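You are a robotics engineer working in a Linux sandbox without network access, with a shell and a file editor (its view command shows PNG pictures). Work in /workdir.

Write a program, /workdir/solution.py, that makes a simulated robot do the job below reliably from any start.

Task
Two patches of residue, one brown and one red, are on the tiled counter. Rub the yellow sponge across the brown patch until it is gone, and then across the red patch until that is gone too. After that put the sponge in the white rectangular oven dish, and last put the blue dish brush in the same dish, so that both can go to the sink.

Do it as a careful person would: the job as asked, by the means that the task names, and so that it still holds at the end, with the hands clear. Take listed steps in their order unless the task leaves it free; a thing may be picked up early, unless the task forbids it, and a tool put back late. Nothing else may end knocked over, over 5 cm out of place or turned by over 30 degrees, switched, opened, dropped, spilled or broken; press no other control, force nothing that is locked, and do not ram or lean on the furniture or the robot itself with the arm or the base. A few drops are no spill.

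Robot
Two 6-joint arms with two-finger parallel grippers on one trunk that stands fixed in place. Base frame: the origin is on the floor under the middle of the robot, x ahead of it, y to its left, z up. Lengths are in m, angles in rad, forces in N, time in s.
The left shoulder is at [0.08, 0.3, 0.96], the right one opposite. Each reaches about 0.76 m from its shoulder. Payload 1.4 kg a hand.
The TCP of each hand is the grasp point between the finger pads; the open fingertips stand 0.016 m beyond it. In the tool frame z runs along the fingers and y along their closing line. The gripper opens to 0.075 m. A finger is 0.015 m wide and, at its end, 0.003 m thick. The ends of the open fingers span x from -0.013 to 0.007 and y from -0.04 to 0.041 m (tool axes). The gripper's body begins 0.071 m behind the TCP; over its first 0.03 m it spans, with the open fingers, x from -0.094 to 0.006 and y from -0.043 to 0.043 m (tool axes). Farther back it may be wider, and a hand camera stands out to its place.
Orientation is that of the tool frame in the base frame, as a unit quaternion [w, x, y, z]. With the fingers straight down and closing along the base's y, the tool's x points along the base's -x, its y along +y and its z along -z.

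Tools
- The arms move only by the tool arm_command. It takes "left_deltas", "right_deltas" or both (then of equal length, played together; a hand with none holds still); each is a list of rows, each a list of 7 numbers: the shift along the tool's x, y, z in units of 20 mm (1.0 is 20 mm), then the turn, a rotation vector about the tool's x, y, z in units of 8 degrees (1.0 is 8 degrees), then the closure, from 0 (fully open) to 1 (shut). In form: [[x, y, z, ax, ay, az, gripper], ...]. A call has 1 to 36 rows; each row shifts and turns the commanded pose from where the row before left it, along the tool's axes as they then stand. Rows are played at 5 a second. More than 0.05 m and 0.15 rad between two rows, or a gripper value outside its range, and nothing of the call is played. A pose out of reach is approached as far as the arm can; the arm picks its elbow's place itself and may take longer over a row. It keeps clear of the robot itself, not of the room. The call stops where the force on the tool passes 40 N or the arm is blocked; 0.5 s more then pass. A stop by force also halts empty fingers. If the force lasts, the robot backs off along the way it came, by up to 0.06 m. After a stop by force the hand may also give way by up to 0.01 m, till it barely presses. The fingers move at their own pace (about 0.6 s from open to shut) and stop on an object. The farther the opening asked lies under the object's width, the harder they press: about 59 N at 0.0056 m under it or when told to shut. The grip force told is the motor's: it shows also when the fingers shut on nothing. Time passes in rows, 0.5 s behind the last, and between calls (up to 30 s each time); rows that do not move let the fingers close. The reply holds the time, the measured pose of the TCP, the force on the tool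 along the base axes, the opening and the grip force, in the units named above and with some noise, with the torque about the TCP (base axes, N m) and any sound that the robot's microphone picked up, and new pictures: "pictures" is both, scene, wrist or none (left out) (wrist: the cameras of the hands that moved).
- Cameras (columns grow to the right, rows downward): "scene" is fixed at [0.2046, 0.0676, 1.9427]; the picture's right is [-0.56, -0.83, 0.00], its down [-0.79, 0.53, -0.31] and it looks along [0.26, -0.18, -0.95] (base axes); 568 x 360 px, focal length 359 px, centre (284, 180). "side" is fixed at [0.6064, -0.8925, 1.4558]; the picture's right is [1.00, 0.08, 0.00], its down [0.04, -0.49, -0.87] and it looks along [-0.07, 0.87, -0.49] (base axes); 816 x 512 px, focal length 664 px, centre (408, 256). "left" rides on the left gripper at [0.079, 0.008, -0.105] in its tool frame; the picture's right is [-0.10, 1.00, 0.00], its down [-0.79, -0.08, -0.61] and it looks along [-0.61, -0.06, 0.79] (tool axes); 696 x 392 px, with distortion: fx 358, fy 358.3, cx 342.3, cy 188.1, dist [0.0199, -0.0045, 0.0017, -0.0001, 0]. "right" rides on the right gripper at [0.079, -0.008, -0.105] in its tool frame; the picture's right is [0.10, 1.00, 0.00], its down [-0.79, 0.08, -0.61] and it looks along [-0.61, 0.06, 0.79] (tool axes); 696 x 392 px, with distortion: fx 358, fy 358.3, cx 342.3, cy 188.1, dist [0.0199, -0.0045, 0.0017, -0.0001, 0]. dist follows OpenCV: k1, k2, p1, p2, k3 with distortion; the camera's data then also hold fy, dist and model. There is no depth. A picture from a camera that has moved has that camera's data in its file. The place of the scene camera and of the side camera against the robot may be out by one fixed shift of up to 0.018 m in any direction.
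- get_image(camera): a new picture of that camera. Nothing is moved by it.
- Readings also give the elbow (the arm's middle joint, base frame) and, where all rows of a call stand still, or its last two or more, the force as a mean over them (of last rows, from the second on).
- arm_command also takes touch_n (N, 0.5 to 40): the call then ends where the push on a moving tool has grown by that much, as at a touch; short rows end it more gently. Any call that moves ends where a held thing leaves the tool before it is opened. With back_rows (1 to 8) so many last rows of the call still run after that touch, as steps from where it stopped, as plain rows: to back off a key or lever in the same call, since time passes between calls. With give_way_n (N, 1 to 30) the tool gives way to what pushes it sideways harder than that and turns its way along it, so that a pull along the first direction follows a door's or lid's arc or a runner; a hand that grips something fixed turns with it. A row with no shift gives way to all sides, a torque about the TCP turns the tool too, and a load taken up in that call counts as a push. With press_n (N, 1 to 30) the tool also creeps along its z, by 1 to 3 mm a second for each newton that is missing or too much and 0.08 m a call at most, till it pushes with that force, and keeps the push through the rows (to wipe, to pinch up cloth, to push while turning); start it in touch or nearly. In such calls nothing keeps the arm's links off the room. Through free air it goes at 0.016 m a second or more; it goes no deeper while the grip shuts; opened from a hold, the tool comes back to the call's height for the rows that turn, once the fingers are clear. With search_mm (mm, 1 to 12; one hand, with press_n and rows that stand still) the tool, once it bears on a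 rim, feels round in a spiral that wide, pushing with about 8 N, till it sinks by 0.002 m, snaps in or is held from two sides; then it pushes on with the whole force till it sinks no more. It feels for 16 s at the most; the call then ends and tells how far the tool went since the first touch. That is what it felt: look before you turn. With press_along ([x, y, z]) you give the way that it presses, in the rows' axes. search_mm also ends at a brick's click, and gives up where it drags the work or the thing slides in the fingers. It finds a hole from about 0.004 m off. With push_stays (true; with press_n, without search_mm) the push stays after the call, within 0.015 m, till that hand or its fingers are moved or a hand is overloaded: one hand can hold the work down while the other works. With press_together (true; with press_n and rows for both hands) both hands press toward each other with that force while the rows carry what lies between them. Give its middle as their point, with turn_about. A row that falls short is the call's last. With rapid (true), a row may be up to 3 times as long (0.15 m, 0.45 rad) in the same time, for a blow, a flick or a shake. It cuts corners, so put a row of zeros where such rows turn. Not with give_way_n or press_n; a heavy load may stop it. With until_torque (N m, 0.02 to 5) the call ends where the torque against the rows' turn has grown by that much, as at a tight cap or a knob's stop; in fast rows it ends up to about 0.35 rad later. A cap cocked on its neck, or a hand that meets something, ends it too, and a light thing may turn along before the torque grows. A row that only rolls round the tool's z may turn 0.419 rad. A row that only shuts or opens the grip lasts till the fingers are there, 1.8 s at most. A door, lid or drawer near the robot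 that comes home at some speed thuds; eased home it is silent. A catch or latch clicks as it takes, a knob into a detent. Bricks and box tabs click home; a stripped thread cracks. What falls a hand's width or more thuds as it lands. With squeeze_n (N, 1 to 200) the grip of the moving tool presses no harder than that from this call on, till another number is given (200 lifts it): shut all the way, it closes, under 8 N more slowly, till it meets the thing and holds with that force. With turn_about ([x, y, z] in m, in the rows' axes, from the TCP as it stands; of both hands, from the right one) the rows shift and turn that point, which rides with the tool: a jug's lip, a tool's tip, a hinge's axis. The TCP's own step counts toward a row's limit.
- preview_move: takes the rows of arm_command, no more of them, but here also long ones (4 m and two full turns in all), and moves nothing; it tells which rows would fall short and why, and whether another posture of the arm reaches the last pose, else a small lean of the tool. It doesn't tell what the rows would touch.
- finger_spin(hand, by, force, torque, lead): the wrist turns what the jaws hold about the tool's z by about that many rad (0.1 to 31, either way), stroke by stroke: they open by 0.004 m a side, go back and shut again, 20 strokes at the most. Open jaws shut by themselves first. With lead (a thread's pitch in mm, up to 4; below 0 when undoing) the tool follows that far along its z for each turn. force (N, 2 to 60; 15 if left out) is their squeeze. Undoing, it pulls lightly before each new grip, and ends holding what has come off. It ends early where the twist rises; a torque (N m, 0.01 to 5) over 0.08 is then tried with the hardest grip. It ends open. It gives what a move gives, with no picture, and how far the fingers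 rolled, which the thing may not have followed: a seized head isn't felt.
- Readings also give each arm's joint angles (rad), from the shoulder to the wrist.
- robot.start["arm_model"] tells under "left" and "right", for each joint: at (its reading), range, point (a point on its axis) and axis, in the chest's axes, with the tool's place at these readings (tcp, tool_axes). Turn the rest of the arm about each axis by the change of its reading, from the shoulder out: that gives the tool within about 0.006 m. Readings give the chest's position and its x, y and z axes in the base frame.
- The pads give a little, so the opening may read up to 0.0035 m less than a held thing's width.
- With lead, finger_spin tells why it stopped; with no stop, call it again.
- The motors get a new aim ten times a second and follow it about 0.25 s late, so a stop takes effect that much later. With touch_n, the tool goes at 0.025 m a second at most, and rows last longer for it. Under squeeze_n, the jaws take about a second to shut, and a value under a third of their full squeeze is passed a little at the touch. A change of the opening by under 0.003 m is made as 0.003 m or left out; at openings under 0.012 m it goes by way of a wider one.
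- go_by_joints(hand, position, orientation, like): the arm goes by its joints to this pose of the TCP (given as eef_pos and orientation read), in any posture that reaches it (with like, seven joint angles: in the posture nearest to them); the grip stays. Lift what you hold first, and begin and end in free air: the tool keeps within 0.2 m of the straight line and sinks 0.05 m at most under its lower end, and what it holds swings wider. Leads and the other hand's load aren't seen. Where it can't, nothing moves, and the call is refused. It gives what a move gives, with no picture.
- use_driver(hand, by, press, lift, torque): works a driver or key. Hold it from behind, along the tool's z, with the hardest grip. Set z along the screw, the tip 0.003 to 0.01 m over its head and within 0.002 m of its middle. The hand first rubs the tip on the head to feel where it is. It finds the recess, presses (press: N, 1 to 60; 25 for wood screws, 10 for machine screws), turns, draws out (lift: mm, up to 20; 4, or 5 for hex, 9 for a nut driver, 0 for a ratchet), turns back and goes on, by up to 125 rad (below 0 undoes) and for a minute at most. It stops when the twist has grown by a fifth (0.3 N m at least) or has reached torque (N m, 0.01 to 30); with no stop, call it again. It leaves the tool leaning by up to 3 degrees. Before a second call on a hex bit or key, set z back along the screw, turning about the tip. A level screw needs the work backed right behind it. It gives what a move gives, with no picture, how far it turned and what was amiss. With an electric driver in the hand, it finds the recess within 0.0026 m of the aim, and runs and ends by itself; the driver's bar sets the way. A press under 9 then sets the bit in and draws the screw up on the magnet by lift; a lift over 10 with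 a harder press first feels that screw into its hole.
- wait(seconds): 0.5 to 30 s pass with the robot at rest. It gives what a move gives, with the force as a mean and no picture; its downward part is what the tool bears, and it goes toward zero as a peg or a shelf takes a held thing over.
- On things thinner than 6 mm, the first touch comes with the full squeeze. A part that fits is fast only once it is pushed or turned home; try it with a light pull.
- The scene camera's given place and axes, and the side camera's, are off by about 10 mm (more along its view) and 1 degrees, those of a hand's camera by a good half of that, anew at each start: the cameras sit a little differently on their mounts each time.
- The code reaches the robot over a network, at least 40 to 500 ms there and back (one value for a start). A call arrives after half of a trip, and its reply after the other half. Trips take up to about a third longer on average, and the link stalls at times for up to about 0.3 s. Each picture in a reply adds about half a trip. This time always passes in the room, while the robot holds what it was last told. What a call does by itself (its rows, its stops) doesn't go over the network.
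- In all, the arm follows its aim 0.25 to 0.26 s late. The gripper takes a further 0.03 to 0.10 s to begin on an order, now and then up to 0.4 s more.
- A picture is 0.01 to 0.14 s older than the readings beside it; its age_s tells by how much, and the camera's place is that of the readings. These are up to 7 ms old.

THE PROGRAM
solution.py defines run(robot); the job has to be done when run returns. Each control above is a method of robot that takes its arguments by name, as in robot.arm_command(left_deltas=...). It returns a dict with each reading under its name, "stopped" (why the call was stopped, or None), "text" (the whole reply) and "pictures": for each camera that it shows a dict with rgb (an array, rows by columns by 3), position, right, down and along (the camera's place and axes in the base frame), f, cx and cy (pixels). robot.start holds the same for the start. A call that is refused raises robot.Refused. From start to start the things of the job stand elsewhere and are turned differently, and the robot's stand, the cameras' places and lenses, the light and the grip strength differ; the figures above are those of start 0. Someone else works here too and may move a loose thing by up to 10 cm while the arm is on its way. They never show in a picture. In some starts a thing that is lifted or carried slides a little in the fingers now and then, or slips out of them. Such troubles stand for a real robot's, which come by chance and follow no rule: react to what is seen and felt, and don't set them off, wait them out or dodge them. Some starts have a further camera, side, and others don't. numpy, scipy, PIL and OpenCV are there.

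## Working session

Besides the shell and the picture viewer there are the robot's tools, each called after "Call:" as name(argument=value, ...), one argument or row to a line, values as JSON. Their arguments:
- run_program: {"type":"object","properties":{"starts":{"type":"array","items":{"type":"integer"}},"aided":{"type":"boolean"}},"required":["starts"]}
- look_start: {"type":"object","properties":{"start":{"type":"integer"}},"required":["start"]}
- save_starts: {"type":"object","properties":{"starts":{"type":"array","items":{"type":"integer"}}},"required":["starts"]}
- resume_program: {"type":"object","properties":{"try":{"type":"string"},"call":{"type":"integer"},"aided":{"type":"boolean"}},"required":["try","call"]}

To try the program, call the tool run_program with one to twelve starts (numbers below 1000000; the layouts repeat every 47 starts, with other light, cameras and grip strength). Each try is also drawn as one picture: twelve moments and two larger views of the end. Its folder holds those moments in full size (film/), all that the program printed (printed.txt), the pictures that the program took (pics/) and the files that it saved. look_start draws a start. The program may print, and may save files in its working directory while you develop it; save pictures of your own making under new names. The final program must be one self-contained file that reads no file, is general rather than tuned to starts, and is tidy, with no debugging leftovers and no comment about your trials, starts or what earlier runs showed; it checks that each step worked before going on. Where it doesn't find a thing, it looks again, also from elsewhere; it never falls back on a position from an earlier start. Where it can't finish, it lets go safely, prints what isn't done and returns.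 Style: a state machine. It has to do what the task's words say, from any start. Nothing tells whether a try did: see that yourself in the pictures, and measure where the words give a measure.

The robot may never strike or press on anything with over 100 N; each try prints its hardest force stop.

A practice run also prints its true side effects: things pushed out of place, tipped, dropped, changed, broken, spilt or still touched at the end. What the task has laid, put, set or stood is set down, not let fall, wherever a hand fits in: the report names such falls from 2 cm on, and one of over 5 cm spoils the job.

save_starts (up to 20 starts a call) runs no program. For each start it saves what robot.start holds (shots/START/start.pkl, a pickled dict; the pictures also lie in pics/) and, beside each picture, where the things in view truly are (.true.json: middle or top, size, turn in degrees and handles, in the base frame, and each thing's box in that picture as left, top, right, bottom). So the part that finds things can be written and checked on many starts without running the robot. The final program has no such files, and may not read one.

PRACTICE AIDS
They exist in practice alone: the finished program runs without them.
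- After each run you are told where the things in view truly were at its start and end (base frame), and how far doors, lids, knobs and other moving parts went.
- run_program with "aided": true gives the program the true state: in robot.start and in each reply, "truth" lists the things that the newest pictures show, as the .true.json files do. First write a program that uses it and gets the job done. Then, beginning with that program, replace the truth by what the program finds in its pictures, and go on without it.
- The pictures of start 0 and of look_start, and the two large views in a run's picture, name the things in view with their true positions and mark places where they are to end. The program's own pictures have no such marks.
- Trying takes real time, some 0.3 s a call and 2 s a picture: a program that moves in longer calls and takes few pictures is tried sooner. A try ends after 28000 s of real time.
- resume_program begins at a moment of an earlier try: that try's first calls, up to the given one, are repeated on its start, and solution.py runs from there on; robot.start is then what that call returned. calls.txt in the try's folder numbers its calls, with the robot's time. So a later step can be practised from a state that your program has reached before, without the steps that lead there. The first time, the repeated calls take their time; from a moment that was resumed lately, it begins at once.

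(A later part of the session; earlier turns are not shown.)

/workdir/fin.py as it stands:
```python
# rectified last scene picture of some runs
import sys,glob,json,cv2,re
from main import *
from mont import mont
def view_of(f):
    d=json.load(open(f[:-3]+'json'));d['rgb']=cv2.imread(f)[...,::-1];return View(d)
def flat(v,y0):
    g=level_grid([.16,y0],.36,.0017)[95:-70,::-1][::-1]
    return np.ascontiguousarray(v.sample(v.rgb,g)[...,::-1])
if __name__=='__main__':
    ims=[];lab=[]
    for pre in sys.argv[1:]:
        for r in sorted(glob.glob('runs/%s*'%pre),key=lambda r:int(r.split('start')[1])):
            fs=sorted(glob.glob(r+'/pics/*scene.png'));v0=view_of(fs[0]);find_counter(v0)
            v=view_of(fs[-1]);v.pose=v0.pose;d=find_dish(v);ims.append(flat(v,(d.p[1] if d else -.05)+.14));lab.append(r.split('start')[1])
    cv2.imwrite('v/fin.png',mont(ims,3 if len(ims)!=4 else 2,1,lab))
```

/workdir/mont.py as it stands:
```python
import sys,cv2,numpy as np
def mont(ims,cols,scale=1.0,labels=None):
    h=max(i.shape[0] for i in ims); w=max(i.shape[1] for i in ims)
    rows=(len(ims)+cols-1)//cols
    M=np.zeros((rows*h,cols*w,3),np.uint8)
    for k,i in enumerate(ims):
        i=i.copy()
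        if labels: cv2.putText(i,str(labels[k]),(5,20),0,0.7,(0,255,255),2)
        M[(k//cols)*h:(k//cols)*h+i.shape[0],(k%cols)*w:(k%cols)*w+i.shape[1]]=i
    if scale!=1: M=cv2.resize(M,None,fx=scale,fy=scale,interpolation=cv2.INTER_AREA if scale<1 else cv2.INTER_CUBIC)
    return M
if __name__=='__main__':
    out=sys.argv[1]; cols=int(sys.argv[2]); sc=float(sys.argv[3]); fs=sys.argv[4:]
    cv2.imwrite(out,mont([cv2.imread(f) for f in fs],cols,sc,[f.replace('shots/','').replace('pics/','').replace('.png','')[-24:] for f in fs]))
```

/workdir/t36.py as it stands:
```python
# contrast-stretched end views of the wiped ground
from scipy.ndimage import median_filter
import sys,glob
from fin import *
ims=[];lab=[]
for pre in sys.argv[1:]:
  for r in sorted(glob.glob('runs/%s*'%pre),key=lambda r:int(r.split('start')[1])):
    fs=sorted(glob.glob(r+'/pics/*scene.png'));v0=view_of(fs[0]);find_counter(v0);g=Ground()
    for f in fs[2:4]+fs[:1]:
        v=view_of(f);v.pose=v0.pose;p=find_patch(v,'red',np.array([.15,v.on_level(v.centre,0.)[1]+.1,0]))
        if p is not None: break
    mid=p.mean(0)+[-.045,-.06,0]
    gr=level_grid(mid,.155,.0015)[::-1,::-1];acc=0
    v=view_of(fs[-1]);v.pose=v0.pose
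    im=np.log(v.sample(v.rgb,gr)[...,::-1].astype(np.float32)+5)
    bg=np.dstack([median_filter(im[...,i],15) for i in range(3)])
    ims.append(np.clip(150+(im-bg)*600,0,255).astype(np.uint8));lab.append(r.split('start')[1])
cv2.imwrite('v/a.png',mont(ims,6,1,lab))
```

Call:
run_program(
  starts=[291,292,293,294,295,305,307,309,311,313,315,317],
)

```text
start 291: the program ran to its end; ended at 206 s after 97 calls; force stops 0; side effects: none; picture: runs/039_start291/film.png
truly, at the start (base frame, m): sponge middle [0.588, 0.047, 0.928]; oven dish middle [0.533, -0.129, 0.942], turned -178.0 degrees; dish brush middle [0.626, -0.363, 0.932], turned 173.0 degrees; top drawer middle [0.628, -0.335, 0.78], slid to 0.0 (shut 0.0, open 0.475); second drawer middle [0.628, -0.335, 0.636], slid to 0.0 (shut 0.0, open 0.475); glass pot lid middle [0.53, 0.65, 0.949], turned -90.0 degrees; right pan cupboard door middle [0.429, 0.135, 0.51], turned to 0.0 degrees (shut 0.0, open 108.0)
truly, at the end (base frame, m): sponge middle [0.463, -0.101, 0.934]; oven dish middle [0.533, -0.129, 0.942], turned -178.0 degrees; dish brush middle [0.53, -0.175, 0.938], turned -169.0 degrees; left front burner knob middle [0.414, -0.645, 0.832], turned to 128.0 degrees (shut 0.0, open 170.0); glass pot lid middle [0.53, 0.65, 0.949], turned -90.0 degrees; top drawer middle [0.628, -0.335, 0.78], slid to 0.0 (shut 0.0, open 0.475); left rear burner knob middle [0.414, -0.755, 0.832], turned to 128.0 degrees (shut 0.0, open 170.0)
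truly, parts that move: top drawer slides from 0 (shut) to 475 (open) mm: 0 at the start, 0 to 0 on the way, 0 at the end; second drawer slides from 0 (shut) to 475 (open) mm: 0 at the start, 0 to 0 on the way, 0 at the end; right pan cupboard door turns from 0 (shut) to 108 (open) degrees: 0 at the start, 0 to 0 on the way, 0 at the end; kitchen scale tare button slides from 0 (shut) to 2 (open) mm: -0 at the start, -0 to -0 on the way, -0 at the end; third drawer slides from 0 (shut) to 475 (open) mm: 0 at the start, 0 to 0 on the way, 0 at the end; left front burner knob turns from 0 (shut) to 170 (open) degrees: 128 at the start, 128 to 128 on the way, 128 at the end; left rear burner knob turns from 0 (shut) to 170 (open) degrees: 128 at the start, 128 to 128 on the way, 128 at the end
Done: both patches are gone, and the sponge and the brush are in the dish.

start 292: the program ran to its end; ended at 240 s after 116 calls; force stops 0; side effects: none; picture: runs/039_start292/film.png
truly, at the start (base frame, m): sponge middle [0.533, 0.116, 0.928]; oven dish middle [0.689, -0.12, 0.942], turned 177.0 degrees; dish brush middle [0.55, -0.353, 0.932], turned -162.0 degrees; left front burner knob middle [0.364, -0.645, 0.832], turned to 128.0 degrees (shut 0.0, open 170.0); left rear burner knob middle [0.364, -0.755, 0.832], turned to 128.0 degrees (shut 0.0, open 170.0); glass pot lid middle [0.48, 0.65, 0.949], turned -90.0 degrees; top drawer middle [0.578, -0.335, 0.78], slid to 0.0 (shut 0.0, open 0.475); raw poblano pepper middle [0.739, 0.242, 0.941], turned 11.0 degrees
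truly, at the end (base frame, m): sponge middle [0.614, -0.089, 0.934]; oven dish middle [0.689, -0.12, 0.942], turned 177.0 degrees; dish brush middle [0.672, -0.153, 0.938], turned -163.0 degrees; left front burner knob middle [0.364, -0.645, 0.832], turned to 128.0 degrees (shut 0.0, open 170.0); glass pot lid middle [0.48, 0.65, 0.949], turned -90.0 degrees; left rear burner knob middle [0.364, -0.755, 0.832], turned to 128.0 degrees (shut 0.0, open 170.0); top drawer middle [0.578, -0.335, 0.78], slid to 0.0 (shut 0.0, open 0.475)
truly, parts that move: left front burner knob turns from 0 (shut) to 170 (open) degrees: 128 at the start, 128 to 128 on the way, 128 at the end; left rear burner knob turns from 0 (shut) to 170 (open) degrees: 128 at the start, 128 to 128 on the way, 128 at the end; top drawer slides from 0 (shut) to 475 (open) mm: 0 at the start, 0 to 0 on the way, 0 at the end; second drawer slides from 0 (shut) to 475 (open) mm: 0 at the start, 0 to 0 on the way, 0 at the end; kitchen scale tare button slides from 0 (shut) to 2 (open) mm: -0 at the start, -0 to -0 on the way, -0 at the end; dial turns from 0 (shut) to 355 (open) degrees: 0 at the start, 0 to 0 on the way, 0 at the end
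Done: both patches are gone, and the sponge and the brush are in the dish.

start 293: the program ran to its end; ended at 222 s after 96 calls; force stops 0; side effects: none; picture: runs/039_start293/film.png
truly, at the start (base frame, m): sponge middle [0.541, 0.178, 0.928]; oven dish middle [0.575, -0.082, 0.942], turned 1.0 degrees; dish brush middle [0.565, -0.262, 0.932], turned 8.0 degrees; left front burner knob middle [0.364, -0.595, 0.832], turned to 128.0 degrees (shut 0.0, open 170.0); left rear burner knob middle [0.364, -0.705, 0.832], turned to 128.0 degrees (shut 0.0, open 170.0); charred poblano pepper middle [0.601, -0.697, 0.968], turned 70.0 degrees; raw poblano pepper middle [0.739, 0.292, 0.941], turned 11.0 degrees; glass pot lid middle [0.48, 0.7, 0.949], turned -90.0 degrees
truly, at the end (base frame, m): sponge middle [0.5, -0.046, 0.934]; oven dish middle [0.575, -0.082, 0.942], turned 1.0 degrees; dish brush middle [0.571, -0.101, 0.938], turned 26.0 degrees; left front burner knob middle [0.364, -0.595, 0.832], turned to 128.0 degrees (shut 0.0, open 170.0); glass pot lid middle [0.48, 0.7, 0.949], turned -90.0 degrees; left rear burner knob middle [0.364, -0.705, 0.832], turned to 128.0 degrees (shut 0.0, open 170.0); charred poblano pepper middle [0.601, -0.697, 0.968], turned 70.0 degrees; top drawer middle [0.578, -0.285, 0.78], slid to 0.0 (shut 0.0, open 0.475)
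truly, parts that move: left front burner knob turns from 0 (shut) to 170 (open) degrees: 128 at the start, 128 to 128 on the way, 128 at the end; left rear burner knob turns from 0 (shut) to 170 (open) degrees: 128 at the start, 128 to 128 on the way, 128 at the end; top drawer slides from 0 (shut) to 475 (open) mm: 0 at the start, 0 to 0 on the way, 0 at the end; second drawer slides from 0 (shut) to 475 (open) mm: 0 at the start, 0 to 0 on the way, 0 at the end; kitchen scale tare button slides from 0 (shut) to 2 (open) mm: -0 at the start, -0 to -0 on the way, -0 at the end; right pan cupboard door turns from 0 (shut) to 108 (open) degrees: 0 at the start, 0 to 0 on the way, 0 at the end; dial turns from 0 (shut) to 355 (open) degrees: 0 at the start, 0 to 0 on the way, 0 at the end; third drawer slides from 0 (shut) to 475 (open) mm: 0 at the start, 0 to 0 on the way, 0 at the end
Done: both patches are gone, and the sponge and the brush are in the dish.

start 294: the program ran to its end; ended at 236 s after 107 calls; force stops 0; side effects: none; picture: runs/039_start294/film.png
truly, at the start (base frame, m): sponge middle [0.589, 0.115, 0.928]; oven dish middle [0.596, -0.091, 0.942], turned 179.0 degrees; dish brush middle [0.541, -0.303, 0.932], turned -14.0 degrees; top drawer middle [0.628, -0.335, 0.78], slid to 0.0 (shut 0.0, open 0.475); left front burner knob middle [0.414, -0.645, 0.832], turned to 128.0 degrees (shut 0.0, open 170.0); second drawer middle [0.628, -0.335, 0.636], slid to 0.0 (shut 0.0, open 0.475); glass pot lid middle [0.53, 0.65, 0.949], turned -90.0 degrees; right pan cupboard door middle [0.429, 0.135, 0.51], turned to 0.0 degrees (shut 0.0, open 108.0)
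truly, at the end (base frame, m): sponge middle [0.541, -0.066, 0.934]; oven dish middle [0.596, -0.091, 0.942], turned 179.0 degrees; dish brush middle [0.594, -0.143, 0.938], turned 8.0 degrees; left front burner knob middle [0.414, -0.645, 0.832], turned to 128.0 degrees (shut 0.0, open 170.0); glass pot lid middle [0.53, 0.65, 0.949], turned -90.0 degrees; top drawer middle [0.628, -0.335, 0.78], slid to 0.0 (shut 0.0, open 0.475); left rear burner knob middle [0.414, -0.755, 0.832], turned to 128.0 degrees (shut 0.0, open 170.0)
truly, parts that move: top drawer slides from 0 (shut) to 475 (open) mm: 0 at the start, 0 to 0 on the way, 0 at the end; left front burner knob turns from 0 (shut) to 170 (open) degrees: 128 at the start, 128 to 128 on the way, 128 at the end; second drawer slides from 0 (shut) to 475 (open) mm: 0 at the start, 0 to 0 on the way, 0 at the end; right pan cupboard door turns from 0 (shut) to 108 (open) degrees: 0 at the start, 0 to 0 on the way, 0 at the end; left rear burner knob turns from 0 (shut) to 170 (open) degrees: 128 at the start, 128 to 128 on the way, 128 at the end; kitchen scale tare button slides from 0 (shut) to 2 (open) mm: -0 at the start, -0 to -0 on the way, -0 at the end; dial turns from 0 (shut) to 355 (open) degrees: 0 at the start, 0 to 0 on the way, 0 at the end
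Done: both patches are gone, and the sponge and the brush are in the dish.

start 295: the program ran to its end; ended at 206 s after 106 calls; force stops 0; side effects: none; picture: runs/039_start295/film.png
truly, at the start (base frame, m): sponge middle [0.604, 0.12, 0.928]; oven dish middle [0.537, -0.1, 0.942], turned 177.0 degrees; dish brush middle [0.498, -0.348, 0.932], turned -148.0 degrees; top drawer middle [0.628, -0.335, 0.78], slid to 0.0 (shut 0.0, open 0.475); left front burner knob middle [0.414, -0.645, 0.832], turned to 128.0 degrees (shut 0.0, open 170.0); second drawer middle [0.628, -0.335, 0.636], slid to 0.0 (shut 0.0, open 0.475); glass pot lid middle [0.53, 0.65, 0.949], turned -90.0 degrees; right pan cupboard door middle [0.429, 0.135, 0.51], turned to 0.0 degrees (shut 0.0, open 108.0)
truly, at the end (base frame, m): sponge middle [0.464, -0.073, 0.934]; oven dish middle [0.537, -0.1, 0.942], turned 177.0 degrees; dish brush middle [0.529, -0.133, 0.938], turned -166.0 degrees; left front burner knob middle [0.414, -0.645, 0.832], turned to 128.0 degrees (shut 0.0, open 170.0); glass pot lid middle [0.53, 0.65, 0.949], turned -90.0 degrees; top drawer middle [0.628, -0.335, 0.78], slid to 0.0 (shut 0.0, open 0.475); left rear burner knob middle [0.414, -0.755, 0.832], turned to 128.0 degrees (shut 0.0, open 170.0)
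truly, parts that move: top drawer slides from 0 (shut) to 475 (open) mm: 0 at the start, 0 to 0 on the way, 0 at the end; left front burner knob turns from 0 (shut) to 170 (open) degrees: 128 at the start, 128 to 128 on the way, 128 at the end; second drawer slides from 0 (shut) to 475 (open) mm: 0 at the start, 0 to 0 on the way, 0 at the end; right pan cupboard door turns from 0 (shut) to 108 (open) degrees: 0 at the start, 0 to 0 on the way, 0 at the end; left rear burner knob turns from 0 (shut) to 170 (open) degrees: 128 at the start, 128 to 128 on the way, 128 at the end; kitchen scale tare button slides from 0 (shut) to 2 (open) mm: -0 at the start, -0 to -0 on the way, -0 at the end
Done: both patches are gone, and the sponge and the brush are in the dish.

start 305: the program ran to its end; ended at 203 s after 95 calls; force stops 0; side effects: none; picture: runs/039_start305/film.png
truly, at the start (base frame, m): sponge middle [0.579, 0.069, 0.928]; oven dish middle [0.585, -0.137, 0.942], turned -4.0 degrees; dish brush middle [0.634, -0.351, 0.932], turned 176.0 degrees; top drawer middle [0.628, -0.335, 0.78], slid to 0.0 (shut 0.0, open 0.475); second drawer middle [0.628, -0.335, 0.636], slid to 0.0 (shut 0.0, open 0.475); glass pot lid middle [0.53, 0.65, 0.949], turned -90.0 degrees; right pan cupboard door middle [0.429, 0.135, 0.51], turned to 0.0 degrees (shut 0.0, open 108.0)
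truly, at the end (base frame, m): sponge middle [0.509, -0.109, 0.934]; oven dish middle [0.585, -0.137, 0.942], turned -4.0 degrees; dish brush middle [0.578, -0.179, 0.938], turned -174.0 degrees; left front burner knob middle [0.414, -0.645, 0.832], turned to 128.0 degrees (shut 0.0, open 170.0); glass pot lid middle [0.53, 0.65, 0.949], turned -90.0 degrees; top drawer middle [0.628, -0.335, 0.78], slid to 0.0 (shut 0.0, open 0.475); left rear burner knob middle [0.414, -0.755, 0.832], turned to 128.0 degrees (shut 0.0, open 170.0)
truly, parts that move: top drawer slides from 0 (shut) to 475 (open) mm: 0 at the start, 0 to 0 on the way, 0 at the end; second drawer slides from 0 (shut) to 475 (open) mm: 0 at the start, 0 to 0 on the way, 0 at the end; right pan cupboard door turns from 0 (shut) to 108 (open) degrees: 0 at the start, 0 to 0 on the way, 0 at the end; kitchen scale tare button slides from 0 (shut) to 2 (open) mm: -0 at the start, -0 to -0 on the way, -0 at the end; left front burner knob turns from 0 (shut) to 170 (open) degrees: 128 at the start, 128 to 128 on the way, 128 at the end; left rear burner knob turns from 0 (shut) to 170 (open) degrees: 128 at the start, 128 to 128 on the way, 128 at the end
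Done: both patches are gone, and the sponge and the brush are in the dish.

start 307: the program ran to its end; ended at 281 s after 139 calls; force stops 0; side effects: none; picture: runs/039_start307/film.png
truly, at the start (base frame, m): sponge middle [0.638, 0.108, 0.928]; oven dish middle [0.65, -0.07, 0.942], turned 0.0 degrees; dish brush middle [0.672, -0.272, 0.932], turned 165.0 degrees; left front burner knob middle [0.464, -0.595, 0.832], turned to 128.0 degrees (shut 0.0, open 170.0); top drawer middle [0.678, -0.285, 0.78], slid to 0.0 (shut 0.0, open 0.475); right pan cupboard door middle [0.479, 0.185, 0.51], turned to 0.0 degrees (shut 0.0, open 108.0); left rear burner knob middle [0.464, -0.705, 0.832], turned to 128.0 degrees (shut 0.0, open 170.0); second drawer middle [0.678, -0.285, 0.636], slid to 0.0 (shut 0.0, open 0.475)
truly, at the end (base frame, m): sponge middle [0.585, -0.039, 0.934]; oven dish middle [0.65, -0.07, 0.942], turned 0.0 degrees; dish brush middle [0.637, -0.105, 0.938], turned -160.0 degrees; left front burner knob middle [0.464, -0.595, 0.832], turned to 128.0 degrees (shut 0.0, open 170.0); left rear burner knob middle [0.464, -0.705, 0.832], turned to 128.0 degrees (shut 0.0, open 170.0); glass pot lid middle [0.58, 0.7, 0.949], turned -90.0 degrees
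truly, parts that move: left front burner knob turns from 0 (shut) to 170 (open) degrees: 128 at the start, 128 to 128 on the way, 128 at the end; top drawer slides from 0 (shut) to 475 (open) mm: 0 at the start, 0 to 0 on the way, 0 at the end; right pan cupboard door turns from 0 (shut) to 108 (open) degrees: 0 at the start, 0 to 0 on the way, 0 at the end; left rear burner knob turns from 0 (shut) to 170 (open) degrees: 128 at the start, 128 to 128 on the way, 128 at the end; second drawer slides from 0 (shut) to 475 (open) mm: 0 at the start, 0 to 0 on the way, 0 at the end; kitchen scale tare button slides from 0 (shut) to 2 (open) mm: -0 at the start, -0 to -0 on the way, -0 at the end; third drawer slides from 0 (shut) to 475 (open) mm: 0 at the start, 0 to 0 on the way, 0 at the end
Done: both patches are gone, and the sponge and the brush are in the dish.

start 309: the program ran to its end; ended at 198 s after 97 calls; force stops 0; side effects: none; picture: runs/039_start309/film.png
truly, at the start (base frame, m): sponge middle [0.589, 0.062, 0.928]; oven dish middle [0.579, -0.117, 0.942], turned 180.0 degrees; dish brush middle [0.514, -0.333, 0.932], turned -156.0 degrees; top drawer middle [0.628, -0.335, 0.78], slid to 0.0 (shut 0.0, open 0.475); left front burner knob middle [0.414, -0.645, 0.832], turned to 128.0 degrees (shut 0.0, open 170.0); second drawer middle [0.628, -0.335, 0.636], slid to 0.0 (shut 0.0, open 0.475); glass pot lid middle [0.53, 0.65, 0.949], turned -90.0 degrees; right pan cupboard door middle [0.429, 0.135, 0.51], turned to 0.0 degrees (shut 0.0, open 108.0)
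truly, at the end (base frame, m): sponge middle [0.506, -0.079, 0.934]; oven dish middle [0.579, -0.117, 0.942], turned 179.0 degrees; dish brush middle [0.575, -0.153, 0.938], turned -164.0 degrees; left front burner knob middle [0.414, -0.645, 0.832], turned to 128.0 degrees (shut 0.0, open 170.0); glass pot lid middle [0.53, 0.65, 0.949], turned -90.0 degrees; top drawer middle [0.628, -0.335, 0.78], slid to 0.0 (shut 0.0, open 0.475); left rear burner knob middle [0.414, -0.755, 0.832], turned to 128.0 degrees (shut 0.0, open 170.0)
truly, parts that move: top drawer slides from 0 (shut) to 475 (open) mm: 0 at the start, 0 to 0 on the way, 0 at the end; left front burner knob turns from 0 (shut) to 170 (open) degrees: 128 at the start, 128 to 128 on the way, 128 at the end; second drawer slides from 0 (shut) to 475 (open) mm: 0 at the start, 0 to 0 on the way, 0 at the end; right pan cupboard door turns from 0 (shut) to 108 (open) degrees: 0 at the start, 0 to 0 on the way, 0 at the end; kitchen scale tare button slides from 0 (shut) to 2 (open) mm: -0 at the start, -0 to -0 on the way, -0 at the end; left rear burner knob turns from 0 (shut) to 170 (open) degrees: 128 at the start, 128 to 128 on the way, 128 at the end
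Done: both patches are gone, and the sponge and the brush are in the dish.

start 311: the program ran to its end; ended at 189 s after 95 calls; force stops 0; side effects: none; picture: runs/039_start311/film.png
truly, at the start (base frame, m): sponge middle [0.593, 0.25, 0.928]; oven dish middle [0.554, -0.002, 0.942], turned 8.0 degrees; dish brush middle [0.587, -0.275, 0.932], turned -175.0 degrees; left front burner knob middle [0.414, -0.545, 0.832], turned to 128.0 degrees (shut 0.0, open 170.0); top drawer middle [0.628, -0.235, 0.78], slid to 0.0 (shut 0.0, open 0.475); left rear burner knob middle [0.414, -0.655, 0.832], turned to 128.0 degrees (shut 0.0, open 170.0); right pan cupboard door middle [0.429, 0.235, 0.51], turned to 0.0 degrees (shut 0.0, open 108.0); second drawer middle [0.628, -0.235, 0.636], slid to 0.0 (shut 0.0, open 0.475)
truly, at the end (base frame, m): sponge middle [0.476, 0.011, 0.934]; oven dish middle [0.554, -0.002, 0.942], turned 8.0 degrees; dish brush middle [0.554, -0.045, 0.938], turned -161.0 degrees; left front burner knob middle [0.414, -0.545, 0.832], turned to 128.0 degrees (shut 0.0, open 170.0); left rear burner knob middle [0.414, -0.655, 0.832], turned to 128.0 degrees (shut 0.0, open 170.0)
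truly, parts that move: left front burner knob turns from 0 (shut) to 170 (open) degrees: 128 at the start, 128 to 128 on the way, 128 at the end; top drawer slides from 0 (shut) to 475 (open) mm: 0 at the start, 0 to 0 on the way, 0 at the end; left rear burner knob turns from 0 (shut) to 170 (open) degrees: 128 at the start, 128 to 128 on the way, 128 at the end; right pan cupboard door turns from 0 (shut) to 108 (open) degrees: 0 at the start, 0 to 0 on the way, 0 at the end; second drawer slides from 0 (shut) to 475 (open) mm: 0 at the start, 0 to 0 on the way, 0 at the end; kitchen scale tare button slides from 0 (shut) to 2 (open) mm: -0 at the start, -0 to -0 on the way, -0 at the end; third drawer slides from 0 (shut) to 475 (open) mm: 0 at the start, 0 to 0 on the way, 0 at the end
Done: both patches are gone, and the sponge and the brush are in the dish.

start 313: the program ran to its end; ended at 177 s after 94 calls; force stops 0; side effects: none; picture: runs/039_start313/film.png
truly, at the start (base frame, m): sponge middle [0.592, 0.113, 0.928]; oven dish middle [0.578, -0.099, 0.942], turned -172.0 degrees; dish brush middle [0.525, -0.379, 0.932], turned 122.0 degrees; top drawer middle [0.628, -0.335, 0.78], slid to 0.0 (shut 0.0, open 0.475); second drawer middle [0.628, -0.335, 0.636], slid to 0.0 (shut 0.0, open 0.475); glass pot lid middle [0.53, 0.65, 0.949], turned -90.0 degrees; right pan cupboard door middle [0.429, 0.135, 0.51], turned to 0.0 degrees (shut 0.0, open 108.0)
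truly, at the end (base frame, m): sponge middle [0.51, -0.083, 0.934]; oven dish middle [0.578, -0.099, 0.942], turned -172.0 degrees; dish brush middle [0.583, -0.152, 0.938], turned 179.0 degrees; left front burner knob middle [0.414, -0.645, 0.832], turned to 128.0 degrees (shut 0.0, open 170.0); glass pot lid middle [0.53, 0.65, 0.949], turned -90.0 degrees; top drawer middle [0.628, -0.335, 0.78], slid to 0.0 (shut 0.0, open 0.475); left rear burner knob middle [0.414, -0.755, 0.832], turned to 128.0 degrees (shut 0.0, open 170.0)
truly, parts that move: top drawer slides from 0 (shut) to 475 (open) mm: 0 at the start, 0 to 0 on the way, 0 at the end; second drawer slides from 0 (shut) to 475 (open) mm: 0 at the start, 0 to 0 on the way, 0 at the end; right pan cupboard door turns from 0 (shut) to 108 (open) degrees: 0 at the start, 0 to 0 on the way, 0 at the end; kitchen scale tare button slides from 0 (shut) to 2 (open) mm: -0 at the start, -0 to -0 on the way, -0 at the end; left rear burner knob turns from 0 (shut) to 170 (open) degrees: 128 at the start, 128 to 128 on the way, 128 at the end; dial turns from 0 (shut) to 355 (open) degrees: 0 at the start, 0 to 0 on the way, 0 at the end; left front burner knob turns from 0 (shut) to 170 (open) degrees: 128 at the start, 128 to 128 on the way, 128 at the end
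Done: both patches are gone, and the sponge and the brush are in the dish.

start 315: the program ran to its end; ended at 229 s after 107 calls; force stops 0; side effects: none; picture: runs/039_start315/film.png
truly, at the start (base frame, m): sponge middle [0.61, 0.055, 0.928]; oven dish middle [0.6, -0.12, 0.942], turned 0.0 degrees; dish brush middle [0.54, -0.304, 0.932], turned 164.0 degrees; top drawer middle [0.628, -0.335, 0.78], slid to 0.0 (shut 0.0, open 0.475); second drawer middle [0.628, -0.335, 0.636], slid to 0.0 (shut 0.0, open 0.475); right pan cupboard door middle [0.429, 0.135, 0.51], turned to 0.0 degrees (shut 0.0, open 108.0)
truly, at the end (base frame, m): sponge middle [0.532, -0.091, 0.934]; oven dish middle [0.6, -0.12, 0.942], turned 0.0 degrees; dish brush middle [0.593, -0.164, 0.938], turned -169.0 degrees; left front burner knob middle [0.414, -0.645, 0.832], turned to 128.0 degrees (shut 0.0, open 170.0); glass pot lid middle [0.53, 0.65, 0.949], turned -90.0 degrees; top drawer middle [0.628, -0.335, 0.78], slid to 0.0 (shut 0.0, open 0.475); left rear burner knob middle [0.414, -0.755, 0.832], turned to 128.0 degrees (shut 0.0, open 170.0)
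truly, parts that move: top drawer slides from 0 (shut) to 475 (open) mm: 0 at the start, 0 to 0 on the way, 0 at the end; second drawer slides from 0 (shut) to 475 (open) mm: 0 at the start, 0 to 0 on the way, 0 at the end; right pan cupboard door turns from 0 (shut) to 108 (open) degrees: 0 at the start, 0 to 0 on the way, 0 at the end; kitchen scale tare button slides from 0 (shut) to 2 (open) mm: -0 at the start, -0 to -0 on the way, -0 at the end; left front burner knob turns from 0 (shut) to 170 (open) degrees: 128 at the start, 128 to 128 on the way, 128 at the end; left rear burner knob turns from 0 (shut) to 170 (open) degrees: 128 at the start, 128 to 128 on the way, 128 at the end
Done: both patches are gone, and the sponge and the brush are in the dish.

start 317: the program ran to its end; ended at 188 s after 98 calls; force stops 0; side effects: none; picture: runs/039_start317/film.png
truly, at the start (base frame, m): sponge middle [0.585, 0.061, 0.928]; oven dish middle [0.6, -0.17, 0.942], turned 0.0 degrees; dish brush middle [0.598, -0.374, 0.932], turned 157.0 degrees; top drawer middle [0.628, -0.385, 0.78], slid to 0.0 (shut 0.0, open 0.475); glass pot lid middle [0.53, 0.6, 0.949], turned -90.0 degrees; second drawer middle [0.628, -0.385, 0.636], slid to 0.0 (shut 0.0, open 0.475); right pan cupboard door middle [0.429, 0.085, 0.51], turned to 0.0 degrees (shut 0.0, open 108.0)
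truly, at the end (base frame, m): sponge middle [0.548, -0.148, 0.934]; oven dish middle [0.6, -0.17, 0.942], turned 0.0 degrees; dish brush middle [0.596, -0.227, 0.938], turned -173.0 degrees; glass pot lid middle [0.53, 0.6, 0.949], turned -90.0 degrees; left front burner knob middle [0.414, -0.695, 0.832], turned to 128.0 degrees (shut 0.0, open 170.0); top drawer middle [0.628, -0.385, 0.78], slid to 0.0 (shut 0.0, open 0.475)
truly, parts that move: top drawer slides from 0 (shut) to 475 (open) mm: 0 at the start, 0 to 0 on the way, 0 at the end; second drawer slides from 0 (shut) to 475 (open) mm: 0 at the start, 0 to 0 on the way, 0 at the end; right pan cupboard door turns from 0 (shut) to 108 (open) degrees: 0 at the start, 0 to 0 on the way, 0 at the end; kitchen scale tare button slides from 0 (shut) to 2 (open) mm: -0 at the start, -0 to -0 on the way, -0 at the end; dial turns from 0 (shut) to 355 (open) degrees: 0 at the start, 0 to 0 on the way, 0 at the end; left front burner knob turns from 0 (shut) to 170 (open) degrees: 128 at the start, 128 to 128 on the way, 128 at the end
Done: both patches are gone, and the sponge and the brush are in the dish.
```

```bash
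cd /workdir && python3 fin.py 039; python3 t36.py 039; python3 - <<'E'
# the last hand-camera looks at the red zone, enlarged, for runs 038 and 039
import glob,cv2,numpy as np
from mont import mont
a=cv2.imread('v/fin.png');b=cv2.imread('v/a.png');b=cv2.copyMakeBorder(b,0,0,0,a.shape[1]-b.shape[1],0)
cv2.imwrite('v/b.png',np.vstack([a,b]))
E
cmp solution.py final_v3.py && cmp solution.py runs/039_start317/solution.py && echo same
```

```text
same
```

View /workdir/v/b.png

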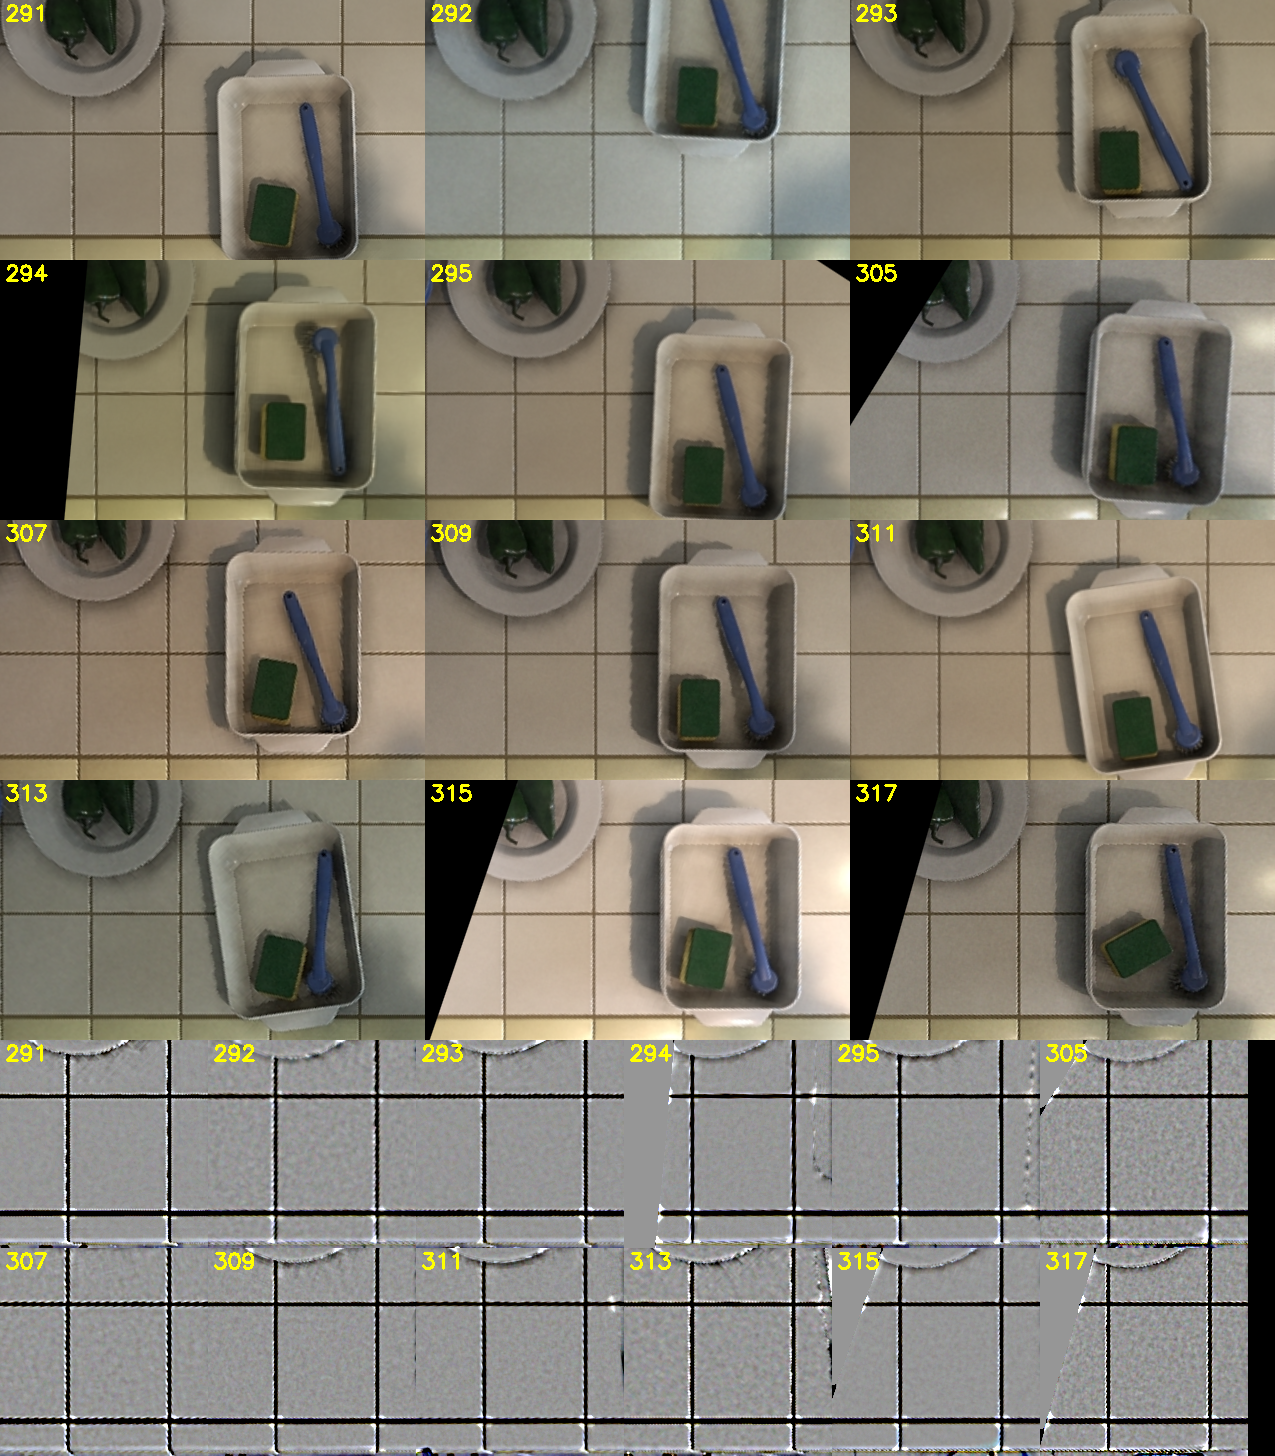

